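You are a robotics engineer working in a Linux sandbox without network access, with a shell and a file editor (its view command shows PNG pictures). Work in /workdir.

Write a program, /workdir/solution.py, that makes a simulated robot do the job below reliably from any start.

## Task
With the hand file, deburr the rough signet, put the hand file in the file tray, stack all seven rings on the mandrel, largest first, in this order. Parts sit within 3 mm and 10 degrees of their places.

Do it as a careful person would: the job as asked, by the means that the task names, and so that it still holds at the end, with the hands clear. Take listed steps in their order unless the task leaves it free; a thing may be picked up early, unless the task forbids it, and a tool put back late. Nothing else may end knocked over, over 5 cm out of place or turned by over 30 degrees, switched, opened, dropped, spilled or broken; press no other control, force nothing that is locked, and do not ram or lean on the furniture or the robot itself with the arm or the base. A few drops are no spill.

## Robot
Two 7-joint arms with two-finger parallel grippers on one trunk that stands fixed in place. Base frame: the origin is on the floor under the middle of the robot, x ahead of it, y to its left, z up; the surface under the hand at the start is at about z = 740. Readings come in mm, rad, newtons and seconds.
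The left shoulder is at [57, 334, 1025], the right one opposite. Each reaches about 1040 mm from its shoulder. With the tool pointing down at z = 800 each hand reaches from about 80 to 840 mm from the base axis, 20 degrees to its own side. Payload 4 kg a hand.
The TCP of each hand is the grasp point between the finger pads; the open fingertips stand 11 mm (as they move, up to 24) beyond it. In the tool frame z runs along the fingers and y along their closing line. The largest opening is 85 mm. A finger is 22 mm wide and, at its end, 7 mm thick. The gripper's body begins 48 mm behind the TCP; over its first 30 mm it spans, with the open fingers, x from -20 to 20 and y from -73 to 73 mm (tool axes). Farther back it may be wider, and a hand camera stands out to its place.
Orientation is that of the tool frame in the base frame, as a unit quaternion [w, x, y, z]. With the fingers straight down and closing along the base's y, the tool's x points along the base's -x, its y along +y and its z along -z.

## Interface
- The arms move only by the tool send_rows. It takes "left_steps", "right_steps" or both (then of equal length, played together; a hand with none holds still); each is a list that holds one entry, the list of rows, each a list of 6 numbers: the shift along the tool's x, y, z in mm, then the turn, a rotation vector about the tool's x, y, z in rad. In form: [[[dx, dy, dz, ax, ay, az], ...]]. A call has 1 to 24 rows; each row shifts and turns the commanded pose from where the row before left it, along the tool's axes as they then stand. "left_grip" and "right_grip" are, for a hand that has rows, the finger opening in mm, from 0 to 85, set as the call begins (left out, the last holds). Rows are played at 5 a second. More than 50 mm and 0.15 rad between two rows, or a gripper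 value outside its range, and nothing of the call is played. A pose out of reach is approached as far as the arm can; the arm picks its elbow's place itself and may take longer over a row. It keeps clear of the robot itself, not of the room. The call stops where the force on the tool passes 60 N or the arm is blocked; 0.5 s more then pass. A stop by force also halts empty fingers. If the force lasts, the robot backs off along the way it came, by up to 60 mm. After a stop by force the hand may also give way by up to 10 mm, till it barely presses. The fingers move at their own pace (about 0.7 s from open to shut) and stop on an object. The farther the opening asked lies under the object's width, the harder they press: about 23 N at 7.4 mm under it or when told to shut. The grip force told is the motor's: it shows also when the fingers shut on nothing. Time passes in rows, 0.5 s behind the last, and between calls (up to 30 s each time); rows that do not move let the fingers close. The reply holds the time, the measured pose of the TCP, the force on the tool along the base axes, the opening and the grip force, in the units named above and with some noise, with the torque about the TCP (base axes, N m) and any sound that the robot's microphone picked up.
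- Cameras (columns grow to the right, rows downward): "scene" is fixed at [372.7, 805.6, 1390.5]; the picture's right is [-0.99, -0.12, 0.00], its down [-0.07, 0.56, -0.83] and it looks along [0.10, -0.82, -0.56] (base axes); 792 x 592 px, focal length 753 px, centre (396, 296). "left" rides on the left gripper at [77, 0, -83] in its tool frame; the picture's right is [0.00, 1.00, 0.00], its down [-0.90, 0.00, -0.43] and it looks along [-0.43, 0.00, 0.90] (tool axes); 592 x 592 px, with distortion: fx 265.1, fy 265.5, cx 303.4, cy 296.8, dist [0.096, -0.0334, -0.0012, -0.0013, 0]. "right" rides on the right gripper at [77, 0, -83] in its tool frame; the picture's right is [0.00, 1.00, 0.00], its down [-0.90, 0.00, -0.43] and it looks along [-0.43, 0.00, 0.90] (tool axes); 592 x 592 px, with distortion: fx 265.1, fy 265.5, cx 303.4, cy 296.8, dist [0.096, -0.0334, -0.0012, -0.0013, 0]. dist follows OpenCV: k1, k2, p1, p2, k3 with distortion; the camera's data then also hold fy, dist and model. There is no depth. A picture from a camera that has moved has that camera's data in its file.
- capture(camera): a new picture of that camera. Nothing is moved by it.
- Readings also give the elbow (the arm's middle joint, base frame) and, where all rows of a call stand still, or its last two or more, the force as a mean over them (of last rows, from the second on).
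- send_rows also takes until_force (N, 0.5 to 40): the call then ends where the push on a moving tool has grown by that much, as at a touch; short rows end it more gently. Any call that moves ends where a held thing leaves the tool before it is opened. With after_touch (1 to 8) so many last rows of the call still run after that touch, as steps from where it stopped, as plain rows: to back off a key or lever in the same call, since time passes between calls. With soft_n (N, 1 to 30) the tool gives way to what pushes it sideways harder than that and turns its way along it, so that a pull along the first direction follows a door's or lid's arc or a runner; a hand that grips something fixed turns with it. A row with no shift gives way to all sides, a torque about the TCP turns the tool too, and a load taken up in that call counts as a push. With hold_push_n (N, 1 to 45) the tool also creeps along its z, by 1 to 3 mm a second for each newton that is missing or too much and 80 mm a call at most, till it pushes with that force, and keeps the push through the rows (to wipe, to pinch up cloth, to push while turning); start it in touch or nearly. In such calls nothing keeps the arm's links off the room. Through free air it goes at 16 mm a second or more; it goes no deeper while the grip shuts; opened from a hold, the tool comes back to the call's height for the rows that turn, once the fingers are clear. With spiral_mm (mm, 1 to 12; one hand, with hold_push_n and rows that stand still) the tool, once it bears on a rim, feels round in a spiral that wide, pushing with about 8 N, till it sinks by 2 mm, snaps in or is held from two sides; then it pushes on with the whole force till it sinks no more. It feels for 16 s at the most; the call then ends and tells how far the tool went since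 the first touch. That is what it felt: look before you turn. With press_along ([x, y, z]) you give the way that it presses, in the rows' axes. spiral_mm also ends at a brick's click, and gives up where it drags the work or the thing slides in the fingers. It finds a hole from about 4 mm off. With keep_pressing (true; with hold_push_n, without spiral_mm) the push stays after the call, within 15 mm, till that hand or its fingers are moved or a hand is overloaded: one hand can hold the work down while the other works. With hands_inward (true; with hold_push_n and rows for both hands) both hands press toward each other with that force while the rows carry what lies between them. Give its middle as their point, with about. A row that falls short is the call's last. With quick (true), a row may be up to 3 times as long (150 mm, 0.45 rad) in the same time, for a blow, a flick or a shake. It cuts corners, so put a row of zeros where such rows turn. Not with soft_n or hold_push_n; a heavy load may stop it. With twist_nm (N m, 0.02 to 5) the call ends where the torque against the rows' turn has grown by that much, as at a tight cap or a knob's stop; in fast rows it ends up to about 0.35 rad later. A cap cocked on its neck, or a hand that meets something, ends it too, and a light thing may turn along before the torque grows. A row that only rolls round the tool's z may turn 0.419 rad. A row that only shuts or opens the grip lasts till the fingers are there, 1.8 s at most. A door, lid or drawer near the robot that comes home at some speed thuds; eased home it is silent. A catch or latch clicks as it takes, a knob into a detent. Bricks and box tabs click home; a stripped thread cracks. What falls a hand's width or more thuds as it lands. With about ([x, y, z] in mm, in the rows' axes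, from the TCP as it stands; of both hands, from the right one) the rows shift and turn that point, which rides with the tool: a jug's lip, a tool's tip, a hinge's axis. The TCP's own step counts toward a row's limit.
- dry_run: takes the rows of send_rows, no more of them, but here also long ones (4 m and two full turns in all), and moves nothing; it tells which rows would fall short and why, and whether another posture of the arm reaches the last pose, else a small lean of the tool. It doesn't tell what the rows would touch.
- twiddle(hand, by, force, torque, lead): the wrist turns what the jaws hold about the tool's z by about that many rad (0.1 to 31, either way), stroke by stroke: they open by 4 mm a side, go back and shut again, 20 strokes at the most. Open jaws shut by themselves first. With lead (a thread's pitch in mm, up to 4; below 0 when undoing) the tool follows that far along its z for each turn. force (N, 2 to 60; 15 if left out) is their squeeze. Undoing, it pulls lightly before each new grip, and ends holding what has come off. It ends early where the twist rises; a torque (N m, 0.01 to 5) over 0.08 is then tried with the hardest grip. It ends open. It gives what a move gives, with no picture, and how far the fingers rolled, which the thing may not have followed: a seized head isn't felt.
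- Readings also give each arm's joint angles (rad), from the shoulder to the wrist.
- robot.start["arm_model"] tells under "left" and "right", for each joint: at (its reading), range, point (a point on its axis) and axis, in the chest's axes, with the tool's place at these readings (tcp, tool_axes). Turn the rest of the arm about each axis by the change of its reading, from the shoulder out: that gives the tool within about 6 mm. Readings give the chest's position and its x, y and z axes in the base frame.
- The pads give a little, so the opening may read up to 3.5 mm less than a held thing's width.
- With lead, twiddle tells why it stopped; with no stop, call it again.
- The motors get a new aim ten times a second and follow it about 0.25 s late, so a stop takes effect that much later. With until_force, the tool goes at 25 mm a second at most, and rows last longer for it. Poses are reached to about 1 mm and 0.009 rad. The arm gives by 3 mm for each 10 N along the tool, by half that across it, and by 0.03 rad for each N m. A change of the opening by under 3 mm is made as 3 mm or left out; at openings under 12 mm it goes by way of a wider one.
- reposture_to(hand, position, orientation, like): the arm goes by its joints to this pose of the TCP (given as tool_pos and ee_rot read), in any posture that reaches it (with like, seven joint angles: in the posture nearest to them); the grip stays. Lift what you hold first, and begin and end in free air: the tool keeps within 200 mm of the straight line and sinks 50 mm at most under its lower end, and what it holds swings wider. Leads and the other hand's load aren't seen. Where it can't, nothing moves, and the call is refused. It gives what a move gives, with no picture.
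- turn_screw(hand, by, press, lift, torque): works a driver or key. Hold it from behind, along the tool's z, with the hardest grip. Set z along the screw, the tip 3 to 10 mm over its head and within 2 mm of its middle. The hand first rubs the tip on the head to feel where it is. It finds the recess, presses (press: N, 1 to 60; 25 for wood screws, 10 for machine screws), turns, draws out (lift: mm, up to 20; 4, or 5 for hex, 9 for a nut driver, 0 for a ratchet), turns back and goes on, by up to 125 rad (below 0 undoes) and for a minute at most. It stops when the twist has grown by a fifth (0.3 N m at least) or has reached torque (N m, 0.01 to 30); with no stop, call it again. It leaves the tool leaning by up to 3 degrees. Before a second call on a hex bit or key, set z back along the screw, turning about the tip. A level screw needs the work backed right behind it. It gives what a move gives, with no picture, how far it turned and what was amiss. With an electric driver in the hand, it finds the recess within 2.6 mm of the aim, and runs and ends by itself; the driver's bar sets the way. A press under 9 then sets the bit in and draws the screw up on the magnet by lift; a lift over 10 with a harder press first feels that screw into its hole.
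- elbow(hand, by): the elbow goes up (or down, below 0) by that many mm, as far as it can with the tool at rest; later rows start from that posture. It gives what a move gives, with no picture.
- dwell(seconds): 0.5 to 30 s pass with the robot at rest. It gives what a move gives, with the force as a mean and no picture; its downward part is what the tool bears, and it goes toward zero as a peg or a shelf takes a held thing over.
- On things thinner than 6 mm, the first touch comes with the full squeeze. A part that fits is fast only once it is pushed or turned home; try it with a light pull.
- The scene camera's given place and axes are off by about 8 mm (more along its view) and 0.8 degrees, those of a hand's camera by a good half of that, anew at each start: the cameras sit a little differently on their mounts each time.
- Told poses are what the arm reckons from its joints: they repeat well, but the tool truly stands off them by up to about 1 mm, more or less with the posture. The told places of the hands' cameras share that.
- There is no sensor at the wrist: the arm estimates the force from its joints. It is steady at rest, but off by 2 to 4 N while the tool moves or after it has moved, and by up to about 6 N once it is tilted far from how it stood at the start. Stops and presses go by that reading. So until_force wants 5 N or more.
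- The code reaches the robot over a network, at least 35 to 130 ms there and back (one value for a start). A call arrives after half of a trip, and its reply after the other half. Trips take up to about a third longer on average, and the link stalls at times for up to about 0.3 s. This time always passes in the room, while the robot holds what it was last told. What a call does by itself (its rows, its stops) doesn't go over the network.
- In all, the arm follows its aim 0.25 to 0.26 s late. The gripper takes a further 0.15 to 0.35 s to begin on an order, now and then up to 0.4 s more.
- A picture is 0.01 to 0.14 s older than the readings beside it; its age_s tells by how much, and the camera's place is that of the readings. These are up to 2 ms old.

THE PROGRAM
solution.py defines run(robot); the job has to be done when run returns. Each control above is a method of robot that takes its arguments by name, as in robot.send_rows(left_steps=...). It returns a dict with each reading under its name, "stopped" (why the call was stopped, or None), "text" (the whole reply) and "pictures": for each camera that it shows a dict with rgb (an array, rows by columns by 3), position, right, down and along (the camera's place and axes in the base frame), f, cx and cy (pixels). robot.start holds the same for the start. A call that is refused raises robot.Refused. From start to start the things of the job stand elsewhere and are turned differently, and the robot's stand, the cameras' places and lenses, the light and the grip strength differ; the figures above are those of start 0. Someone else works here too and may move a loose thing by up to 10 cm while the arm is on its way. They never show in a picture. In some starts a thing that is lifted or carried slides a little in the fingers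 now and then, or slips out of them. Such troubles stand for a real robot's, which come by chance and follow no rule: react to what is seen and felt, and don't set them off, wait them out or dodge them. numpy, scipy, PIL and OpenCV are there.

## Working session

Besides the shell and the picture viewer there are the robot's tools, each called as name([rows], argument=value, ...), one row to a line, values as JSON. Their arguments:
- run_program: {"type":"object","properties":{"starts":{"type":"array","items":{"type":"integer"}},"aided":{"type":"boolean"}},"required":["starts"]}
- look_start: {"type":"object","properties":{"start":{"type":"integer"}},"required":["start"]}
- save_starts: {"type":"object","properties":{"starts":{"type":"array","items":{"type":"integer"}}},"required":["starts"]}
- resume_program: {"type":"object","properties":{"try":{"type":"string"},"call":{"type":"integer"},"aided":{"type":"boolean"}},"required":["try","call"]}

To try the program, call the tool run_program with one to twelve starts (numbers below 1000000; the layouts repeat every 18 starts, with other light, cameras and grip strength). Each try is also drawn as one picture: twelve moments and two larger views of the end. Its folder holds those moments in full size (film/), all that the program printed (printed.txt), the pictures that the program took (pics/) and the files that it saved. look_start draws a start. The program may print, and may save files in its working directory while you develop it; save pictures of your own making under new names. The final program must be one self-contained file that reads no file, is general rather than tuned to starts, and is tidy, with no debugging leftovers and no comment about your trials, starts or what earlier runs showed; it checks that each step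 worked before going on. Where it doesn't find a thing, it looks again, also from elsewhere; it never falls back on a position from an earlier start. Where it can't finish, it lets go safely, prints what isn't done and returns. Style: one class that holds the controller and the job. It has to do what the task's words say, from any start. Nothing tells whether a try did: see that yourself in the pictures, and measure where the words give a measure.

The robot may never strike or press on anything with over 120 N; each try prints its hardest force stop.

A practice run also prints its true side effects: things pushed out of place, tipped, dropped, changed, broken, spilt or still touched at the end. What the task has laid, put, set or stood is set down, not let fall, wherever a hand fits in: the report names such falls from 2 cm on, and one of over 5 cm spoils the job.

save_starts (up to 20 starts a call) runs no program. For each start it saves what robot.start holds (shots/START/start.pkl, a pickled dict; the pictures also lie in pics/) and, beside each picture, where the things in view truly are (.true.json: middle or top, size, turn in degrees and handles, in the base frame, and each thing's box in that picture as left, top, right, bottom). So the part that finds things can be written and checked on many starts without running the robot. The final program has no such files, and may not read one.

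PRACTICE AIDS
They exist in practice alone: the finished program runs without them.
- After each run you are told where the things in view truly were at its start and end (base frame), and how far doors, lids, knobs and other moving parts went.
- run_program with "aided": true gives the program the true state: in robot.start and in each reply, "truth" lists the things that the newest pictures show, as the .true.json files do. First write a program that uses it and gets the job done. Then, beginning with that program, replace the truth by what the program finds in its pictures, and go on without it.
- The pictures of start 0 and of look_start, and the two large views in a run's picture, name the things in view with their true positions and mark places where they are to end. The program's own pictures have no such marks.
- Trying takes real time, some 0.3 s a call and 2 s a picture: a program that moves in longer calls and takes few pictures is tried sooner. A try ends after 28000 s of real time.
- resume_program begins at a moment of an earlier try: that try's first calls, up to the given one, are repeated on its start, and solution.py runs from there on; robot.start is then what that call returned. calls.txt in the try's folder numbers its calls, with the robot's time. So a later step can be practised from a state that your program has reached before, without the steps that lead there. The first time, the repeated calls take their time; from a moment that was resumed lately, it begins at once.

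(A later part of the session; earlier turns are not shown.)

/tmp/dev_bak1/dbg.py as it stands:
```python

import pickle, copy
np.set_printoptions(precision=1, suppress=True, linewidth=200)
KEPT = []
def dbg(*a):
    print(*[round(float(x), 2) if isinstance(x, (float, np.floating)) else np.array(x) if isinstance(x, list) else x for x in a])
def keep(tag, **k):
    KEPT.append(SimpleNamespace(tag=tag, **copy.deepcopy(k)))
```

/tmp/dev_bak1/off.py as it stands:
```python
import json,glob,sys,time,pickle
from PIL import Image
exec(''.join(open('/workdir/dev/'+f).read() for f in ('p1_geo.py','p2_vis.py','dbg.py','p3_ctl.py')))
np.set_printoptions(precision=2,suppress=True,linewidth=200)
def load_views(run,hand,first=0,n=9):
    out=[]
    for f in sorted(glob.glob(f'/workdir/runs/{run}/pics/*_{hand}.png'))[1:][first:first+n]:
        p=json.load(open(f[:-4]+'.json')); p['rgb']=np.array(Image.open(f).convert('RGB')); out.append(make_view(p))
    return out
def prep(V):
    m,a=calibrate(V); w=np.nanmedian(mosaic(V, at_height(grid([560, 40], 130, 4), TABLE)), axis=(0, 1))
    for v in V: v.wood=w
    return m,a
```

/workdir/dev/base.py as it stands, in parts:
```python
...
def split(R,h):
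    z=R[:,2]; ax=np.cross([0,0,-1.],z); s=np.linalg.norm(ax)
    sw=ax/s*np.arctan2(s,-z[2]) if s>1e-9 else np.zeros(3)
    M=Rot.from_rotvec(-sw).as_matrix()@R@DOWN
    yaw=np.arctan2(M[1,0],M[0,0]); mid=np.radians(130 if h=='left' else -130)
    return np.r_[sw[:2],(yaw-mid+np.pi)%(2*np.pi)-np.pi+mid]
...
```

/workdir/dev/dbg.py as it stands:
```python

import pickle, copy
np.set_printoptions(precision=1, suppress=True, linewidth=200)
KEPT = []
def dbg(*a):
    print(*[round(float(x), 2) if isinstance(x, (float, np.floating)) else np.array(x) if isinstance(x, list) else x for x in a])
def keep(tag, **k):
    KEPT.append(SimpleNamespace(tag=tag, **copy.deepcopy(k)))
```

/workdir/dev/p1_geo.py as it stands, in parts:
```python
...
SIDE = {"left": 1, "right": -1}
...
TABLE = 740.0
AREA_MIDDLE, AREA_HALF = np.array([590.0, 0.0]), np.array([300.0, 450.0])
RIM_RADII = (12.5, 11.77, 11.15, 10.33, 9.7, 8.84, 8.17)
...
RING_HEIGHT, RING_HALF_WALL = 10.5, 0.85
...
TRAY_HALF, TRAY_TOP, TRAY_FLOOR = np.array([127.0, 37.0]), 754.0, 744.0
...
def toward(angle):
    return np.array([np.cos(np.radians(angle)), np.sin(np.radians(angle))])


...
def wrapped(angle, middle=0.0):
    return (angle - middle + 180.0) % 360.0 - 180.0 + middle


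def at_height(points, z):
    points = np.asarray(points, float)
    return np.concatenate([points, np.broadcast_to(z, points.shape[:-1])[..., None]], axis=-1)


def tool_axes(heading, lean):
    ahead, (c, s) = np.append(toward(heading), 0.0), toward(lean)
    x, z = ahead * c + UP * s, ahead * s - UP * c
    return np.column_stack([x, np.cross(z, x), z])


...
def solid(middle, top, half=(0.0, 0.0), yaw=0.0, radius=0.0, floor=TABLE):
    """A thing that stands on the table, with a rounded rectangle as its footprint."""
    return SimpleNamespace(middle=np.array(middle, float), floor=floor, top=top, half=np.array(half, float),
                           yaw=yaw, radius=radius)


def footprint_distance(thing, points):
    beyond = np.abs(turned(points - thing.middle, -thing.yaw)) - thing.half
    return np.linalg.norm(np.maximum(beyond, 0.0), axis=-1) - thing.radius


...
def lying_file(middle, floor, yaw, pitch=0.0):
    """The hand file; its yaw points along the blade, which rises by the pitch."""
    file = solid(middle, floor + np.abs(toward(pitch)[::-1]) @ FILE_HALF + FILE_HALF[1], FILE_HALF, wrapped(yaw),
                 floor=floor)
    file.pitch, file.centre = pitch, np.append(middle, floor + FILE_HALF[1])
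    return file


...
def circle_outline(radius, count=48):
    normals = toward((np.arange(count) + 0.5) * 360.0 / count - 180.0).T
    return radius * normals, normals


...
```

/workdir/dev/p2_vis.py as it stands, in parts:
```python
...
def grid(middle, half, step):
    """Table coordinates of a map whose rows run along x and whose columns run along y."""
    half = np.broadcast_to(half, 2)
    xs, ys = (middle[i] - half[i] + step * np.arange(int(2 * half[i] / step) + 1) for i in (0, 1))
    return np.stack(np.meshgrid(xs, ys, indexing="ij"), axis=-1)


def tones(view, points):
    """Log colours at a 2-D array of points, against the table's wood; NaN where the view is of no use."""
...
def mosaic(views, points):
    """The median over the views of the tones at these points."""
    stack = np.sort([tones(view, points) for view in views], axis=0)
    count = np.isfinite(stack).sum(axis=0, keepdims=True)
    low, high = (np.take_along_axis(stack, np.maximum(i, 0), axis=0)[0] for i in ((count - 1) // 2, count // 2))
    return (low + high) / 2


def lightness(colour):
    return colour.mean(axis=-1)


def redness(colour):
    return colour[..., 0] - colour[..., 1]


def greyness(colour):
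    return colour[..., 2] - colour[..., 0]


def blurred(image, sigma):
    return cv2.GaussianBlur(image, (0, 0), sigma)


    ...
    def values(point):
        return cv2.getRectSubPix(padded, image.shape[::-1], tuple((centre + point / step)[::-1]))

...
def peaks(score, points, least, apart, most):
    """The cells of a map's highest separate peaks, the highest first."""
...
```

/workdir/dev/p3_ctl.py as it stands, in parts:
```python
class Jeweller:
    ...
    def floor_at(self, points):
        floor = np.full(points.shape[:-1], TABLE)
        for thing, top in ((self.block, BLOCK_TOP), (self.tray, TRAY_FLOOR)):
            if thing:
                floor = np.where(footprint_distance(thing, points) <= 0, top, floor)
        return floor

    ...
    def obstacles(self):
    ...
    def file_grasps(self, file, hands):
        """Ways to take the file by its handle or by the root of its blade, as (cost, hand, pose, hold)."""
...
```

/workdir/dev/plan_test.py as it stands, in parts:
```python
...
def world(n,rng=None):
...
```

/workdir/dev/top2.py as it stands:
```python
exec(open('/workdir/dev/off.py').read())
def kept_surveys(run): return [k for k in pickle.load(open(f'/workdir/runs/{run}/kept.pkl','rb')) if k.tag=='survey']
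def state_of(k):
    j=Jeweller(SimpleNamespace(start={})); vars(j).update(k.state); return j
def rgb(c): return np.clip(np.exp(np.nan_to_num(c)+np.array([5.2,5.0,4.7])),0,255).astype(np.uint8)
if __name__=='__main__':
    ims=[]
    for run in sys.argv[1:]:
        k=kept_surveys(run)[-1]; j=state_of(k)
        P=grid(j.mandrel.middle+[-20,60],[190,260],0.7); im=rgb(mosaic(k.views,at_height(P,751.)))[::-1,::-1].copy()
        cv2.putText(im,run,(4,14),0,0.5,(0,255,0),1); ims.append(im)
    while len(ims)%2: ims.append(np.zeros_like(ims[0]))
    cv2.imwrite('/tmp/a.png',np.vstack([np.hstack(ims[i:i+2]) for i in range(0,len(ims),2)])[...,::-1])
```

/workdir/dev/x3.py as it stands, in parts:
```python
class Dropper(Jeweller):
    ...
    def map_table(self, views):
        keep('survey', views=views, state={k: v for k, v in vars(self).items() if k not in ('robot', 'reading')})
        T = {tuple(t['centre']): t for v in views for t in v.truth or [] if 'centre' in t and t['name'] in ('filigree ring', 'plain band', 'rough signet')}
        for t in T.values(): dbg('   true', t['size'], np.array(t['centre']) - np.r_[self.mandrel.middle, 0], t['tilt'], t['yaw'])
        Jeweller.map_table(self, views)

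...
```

View /tmp/a.png

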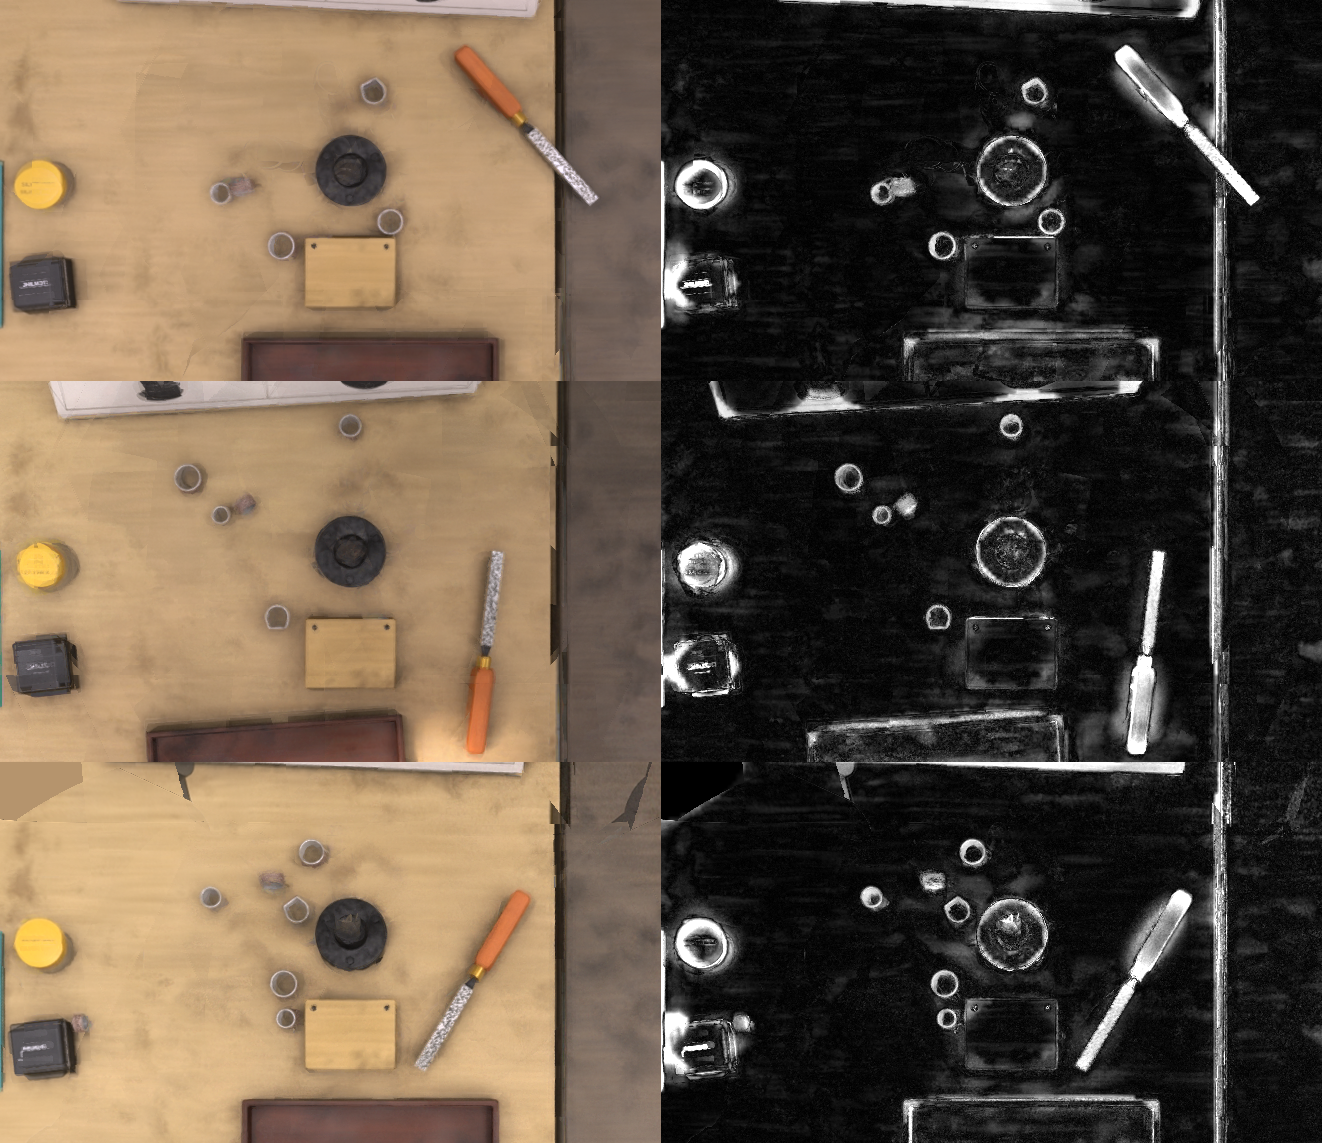

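```bash
cd /workdir && cat > dev/stray.py <<'EOF'
def oddness(colour, ground):
    """From 0 to 1, how unlike the ground these tones are; a shadow on it does not count."""
    change = colour - ground
    hue = np.hypot(greyness(change) + redness(change), redness(change))
    return np.clip(np.maximum(hue / 0.25, lightness(change) / 0.4), 0.0, 1.0)


def novelty(views, earlier, points, ground):
    """From 0 to 1, how clearly the views show a thing at these points that earlier ones from there did not."""
    marks = np.array([np.minimum(oddness(now, ground), oddness(now, tones(before, points)))
                      for view, before in zip(views, earlier) for now in [tones(view, points)]])
    return np.nansum(marks, axis=0) / np.maximum(np.isfinite(marks).sum(axis=0), 2)


def fit_tipped_ring(views, earlier, size, middle, floor, ground):
    """The ring, on edge or leaning, whose wall best fills the new silhouettes near a place."""
    wall = np.vstack([at_height(circle_outline(RIM_RADII[size], 12)[0], z) for z in (-4.0, 4.0)])
    best = ring_at(size, middle, floor, score=0.0)
    for reach, tilts, yaws in ((7.0, (30.0, 90.0), range(0, 360, 30)), (2.0, None, range(-20, 21, 5))):
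        places = grid(best.middle, reach, reach / 4).reshape(-1, 2)
        for tilt, yaw in itertools.product(tilts or [best.tilt], best.yaw + np.array(yaws)):
            centres = at_height(places, floor + toward(tilt) @ [RING_HEIGHT / 2, best.radius])
            scores = novelty(views, earlier, centres[:, None] + wall @ tool_axes(yaw, tilt).T, ground).mean(axis=1)
            if scores.max() > best.score:
                best = ring_at(size, places[scores.argmax()], floor, yaw, scores.max(), tilt)
    return best


def find_tipped_ring(views, earlier, size, known, floor_at):
    """A ring that does not lie flat, as something small that is new on the table and none of the known things."""
    points = grid(AREA_MIDDLE, AREA_HALF, 2.0)
    places = at_height(points, floor_at(points) + 9.0)
    ground = median_filter(np.nan_to_num(mosaic(views, places)), (25, 25, 1))
    fresh = novelty(views, earlier, places, ground)
    for thing in known:
        fresh[footprint_distance(thing, points) < 3] = 0.0
    rings = [fit_tipped_ring(views, earlier, size, points[cell], float(floor_at(points[cell])), ground[cell])
             for cell in peaks(blurred(fresh, 2.5), points, 0.2, 20, 4)]
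    dbg('tipped', *[f'{r.score:.2f}@{r.middle[0]:.0f},{r.middle[1]:.0f},t{r.tilt:.0f},y{r.yaw:.0f}' for r in rings])
    return max((ring for ring in rings if ring.score > 0.5), key=lambda ring: ring.score, default=None)


def ring_at(size, middle, floor, yaw=0.0, score=1.0, tilt=0.0):
    """A ring that lies flat or, with a tilt, is tipped up toward its yaw."""
    radius = RIM_RADII[size] + RING_HALF_WALL
    ring = solid(middle, floor + toward(tilt) @ [RING_HEIGHT, 2 * radius], yaw=yaw, radius=radius, floor=float(floor))
    ring.size, ring.score, ring.tilt = size, score, tilt
    return ring
EOF
cat > /tmp/w.py <<'EOF'
exec(open('/workdir/dev/top2.py').read().split("if __name__")[0]); exec(open('/workdir/dev/stray.py').read())
from scipy.ndimage import median_filter
for run,size in [('033_start0',3),('033_start4',5),('033_start9',3),('033_start9',6),('033_start11',3)]:
    K=kept_surveys(run); j=state_of(K[-1]); j.map_table(K[-1].views); t=time.time()
    r=find_tipped_ring(K[-1].views,K[0].views,size,[j.file,*j.rings.values(),solid(j.mandrel.middle,0,radius=17)],j.floor_at); print(time.time()-t)
EOF
python /tmp/w.py | grep -v '^map'
```

```text
rings 0:0.98@510,129 1:0.98@534,20 2:0.98@664,37 4:0.88@562,190
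 [470. 369.]]
tipped 0.74@567,174,t90,y15 0.30@350,151,t90,y-20 0.41@540,40,t90,y165 0.30@286,193,t90,y50
3.155923843383789
rings 0:0.99@659,123 2:0.98@519,33 3:0.96@711,-40 6:0.97@621,90
 [571. 268.]]
tipped 0.66@632,64,t90,y30 0.41@344,150,t30,y265 0.32@449,310,t30,y270 0.29@645,-254,t90,y90
3.293973445892334
rings 0:0.99@635,126 1:0.96@767,98 2:0.99@708,113 4:0.97@722,199 5:0.99@600,124
 [568. 364.]]
tipped 0.61@738,136,t90,y15 0.60@594,335,t90,y10 0.47@668,-403,t90,y15 0.42@566,-410,t90,y150
3.325721025466919
rings 0:0.99@635,126 1:0.96@767,98 2:0.99@708,113 4:0.97@722,199 5:0.99@600,124
 [568. 364.]]
tipped 0.71@738,138,t90,y80 0.70@596,332,t90,y10 0.48@663,-402,t30,y300 0.45@567,-409,t90,y150
3.6296863555908203
rings 0:0.97@597,-176 1:0.98@688,-119 2:0.97@634,-59 4:0.94@656,-94 6:0.85@601,-216
 [521. 167.]]
tipped 0.50@636,-348,t30,y90 0.51@684,-346,t90,y105 0.51@703,-346,t90,y85 0.52@665,-347,t90,y75
3.5586097240448
```

```bash
cd /workdir && python - <<'EOF'
p='dev/stray.py'
s=open(p).read()
a=s.index('def novelty'); b=s.index('def find_tipped_ring')
s=s[:a]+'''def novelty(view, earlier, points, ground):
    """From 0 to 1, how clearly a view shows a thing at these points that an earlier one from there did not."""
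    colour = tones(view, points)
    return np.minimum(oddness(colour, ground), oddness(colour, tones(earlier, points)))


def mean_of_seen(values):
    return np.nansum(values, axis=0) / np.maximum(np.isfinite(values).sum(axis=0), 2)


def ring_silhouette(ray, radius, axis):
    """The outline of a ring that is seen along a ray, as points about its centre and their normals."""
    normals = circle_outline(1.0, 20)[1] @ np.linalg.svd(ray[None])[2][1:]
    along = (normals @ axis)[:, None]
    radial = normals - along * axis
    radial /= np.linalg.norm(radial, axis=1, keepdims=True) + 1e-6
    return radius * radial + np.tanh(8 * along) * axis * RING_HEIGHT / 2, normals


def fit_tipped_ring(pairs, size, middle, floor, ground):
    """The ring, on edge or leaning, that best explains what is new in the views near a place."""
    best = ring_at(size, middle, floor, score=0.0)
    pairs = [pair for pair in pairs if np.isfinite(tones(pair[0], np.append(middle, floor)[None, None])).all()]
    for reach, tilts, turns in ((7.0, (30.0, 90.0), range(0, 360, 30)), (2.0, None, range(-20, 21, 5))):
        places = grid(best.middle, reach, reach / 4).reshape(-1, 2)
        for tilt, yaw in itertools.product(tilts or [best.tilt], best.yaw + np.array(turns)):
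            centres, contrasts = at_height(places, floor + toward(tilt) @ [RING_HEIGHT / 2, best.radius]), []
            for view, earlier in pairs:
                line, normals = ring_silhouette(centres.mean(axis=0) - view.place, best.radius, tool_axes(yaw, tilt)[:, 2])
                inside, outside = (novelty(view, earlier, centres[:, None] + line + out * normals, ground)
                                   for out in (-1.3, 1.7))
                contrasts.append((inside - outside).mean(axis=1))
            scores = mean_of_seen(contrasts)
            if scores.max() > best.score:
                best = ring_at(size, places[scores.argmax()], floor, yaw, scores.max(), tilt)
    return best


'''+s[b:]
s=s.replace("def find_tipped_ring(views, earlier, size, known, floor_at):","def find_tipped_ring(views, earlier, size, known, floor_at):")
s=s.replace("    fresh = novelty(views, earlier, places, ground)\n","    pairs = list(zip(views, earlier))\n    fresh = mean_of_seen([novelty(*pair, places, ground) for pair in pairs])\n")
s=s.replace("fit_tipped_ring(views, earlier, size, points[cell]","fit_tipped_ring(pairs, size, points[cell]").replace("hue / 0.25","hue / 0.2")
open(p,'w').write(s)
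EOF
python /tmp/w.py | grep -v '^map'
```

```text
rings 0:0.98@510,129 1:0.98@534,20 2:0.98@664,37 4:0.88@562,190
 [470. 369.]]
tipped 0.40@568,170,t90,y15 0.13@359,150,t30,y250 0.14@543,40,t90,y5 0.13@476,344,t90,y110
3.282346725463867
rings 0:0.99@659,123 2:0.98@519,33 3:0.96@711,-40 6:0.97@621,90
 [571. 268.]]
tipped 0.48@632,64,t90,y35 0.17@346,149,t90,y65 0.17@653,-254,t90,y90 0.13@450,303,t30,y235
3.3176376819610596
rings 0:0.99@635,126 1:0.96@767,98 2:0.99@708,113 4:0.97@722,199 5:0.99@600,124
 [568. 364.]]
tipped 0.48@737,137,t90,y10 0.37@600,330,t90,y95 0.21@668,-404,t90,y15 0.21@568,-413,t90,y170
2.9134976863861084
rings 0:0.99@635,126 1:0.96@767,98 2:0.99@708,113 4:0.97@722,199 5:0.99@600,124
 [568. 364.]]
tipped 0.46@738,140,t30,y285 0.54@596,331,t30,y45 0.26@668,-400,t90,y30 0.27@575,-404,t90,y120
2.8351099491119385
rings 0:0.97@597,-176 1:0.98@688,-119 2:0.97@634,-59 4:0.94@656,-94 6:0.85@601,-216
 [521. 167.]]
tipped 0.25@627,-357,t90,y5 0.24@711,-357,t90,y30 0.27@691,-356,t90,y0 0.29@662,-356,t90,y0
2.711451530456543
```

```bash
cd /workdir && cat > dev/mc2.py <<'EOF'
exec(open('/workdir/dev/plan_test.py').read().split("if __name__")[0])
from scipy.optimize import linprog
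dbg=lambda *a:None
def rest(j,mid,yaw):
    xs=np.linspace(-101.5,101.5,60); depth=np.where(xs<-14,8.5,np.where(xs<-3,5.2,1.2)); hw=np.where(xs<-14,4,6.)
    P=mid+xs[:,None]*toward(yaw); sup=np.full(60,TABLE); sup[footprint_distance(j.tray,P)<=0]=TRAY_FLOOR
    for t in j.obstacles(): sup=np.where(footprint_distance(t,P)<hw,np.maximum(sup,t.top),sup)
    if sup.max()>756: return None
    r=linprog([1,-20],A_ub=-np.c_[np.ones(60),xs],b_ub=-(sup+depth),bounds=[(None,None)]*2)
    z,p=r.x[0],np.degrees(np.arctan(r.x[1]))
    return lying_file(mid,z-8.5,yaw,p if abs(p)>0.3 else 0.)
def sample(j,rng):
    f0=j.file; j.file=None
    while 1:
        t=rng.uniform(); goal=(j.block.middle+[0,-23-rng.uniform(20,122)],90) if rng.uniform()<0.7 else (j.tray.middle,90)
        src=(f0.middle,f0.yaw) if goal[0] is not j.tray.middle else (j.block.middle+[0,-140],90)
        t=min(t*1.4,1); mid=src[0]*(1-t)+goal[0]*t+rng.normal(0,18,2); yaw=src[1]+wrapped(goal[1]-src[1])*t+rng.normal(0,18)
        f=rest(j,mid,yaw)
        if f: j.file=f; return f
if __name__=='__main__':
    rng=np.random.default_rng(1); n=0; R=[]
    for i in range(300):
        j=world(i%18); f=sample(j,rng); G=list(j.file_grasps(f,SIDE)); R.append((f.pitch,f.floor-TABLE-101.5*abs(toward(f.pitch)[1]),len(G)>0))
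        if not G:
            j.rings={}; print(i%18,f.middle-j.mandrel.middle,round(f.yaw),round(f.pitch,1),round(f.floor,1),'without rings',len(list(j.file_grasps(f,SIDE))))
    R=np.array(R); print('level on table',((R[:,0]==0)&(R[:,1]<.1)).mean(),'ok',R[:,2].mean())
    import collections; print(sorted(collections.Counter((int(round(a/2)*2),int(round(b/4)*4)) for a,b,_ in R).items()))
EOF
time python dev/mc2.py
```

```text
10 [-227.5  -25.7] 91 0.0 744.0 without rings 0
12 [-220.2    6.9] 112 1.0 745.7 without rings 0
16 [-139.   -57.1] 106 0.0 740.0 without rings 0
16 [-45.5 -11.7] 84 0.0 740.0 without rings 22
level on table 0.28 ok 0.9866666666666667
[((-10, -8), 1), ((-8, -8), 3), ((-8, -4), 2), ((-6, -8), 8), ((-6, -4), 5), ((-4, -4), 1), ((-4, 4), 4), ((-4, 8), 1), ((-2, 4), 5), ((-2, 8), 11), ((0, 0), 98), ((0, 4), 10), ((0, 8), 2), ((0, 12), 6), ((0, 16), 15), ((2, 0), 86), ((2, 4), 1), ((4, 0), 31), ((4, 4), 1), ((6, 0), 6), ((8, 0), 1), ((10, 0), 2)]
real	0m27.852s
user	0m27.972s
sys	0m0.068s
```

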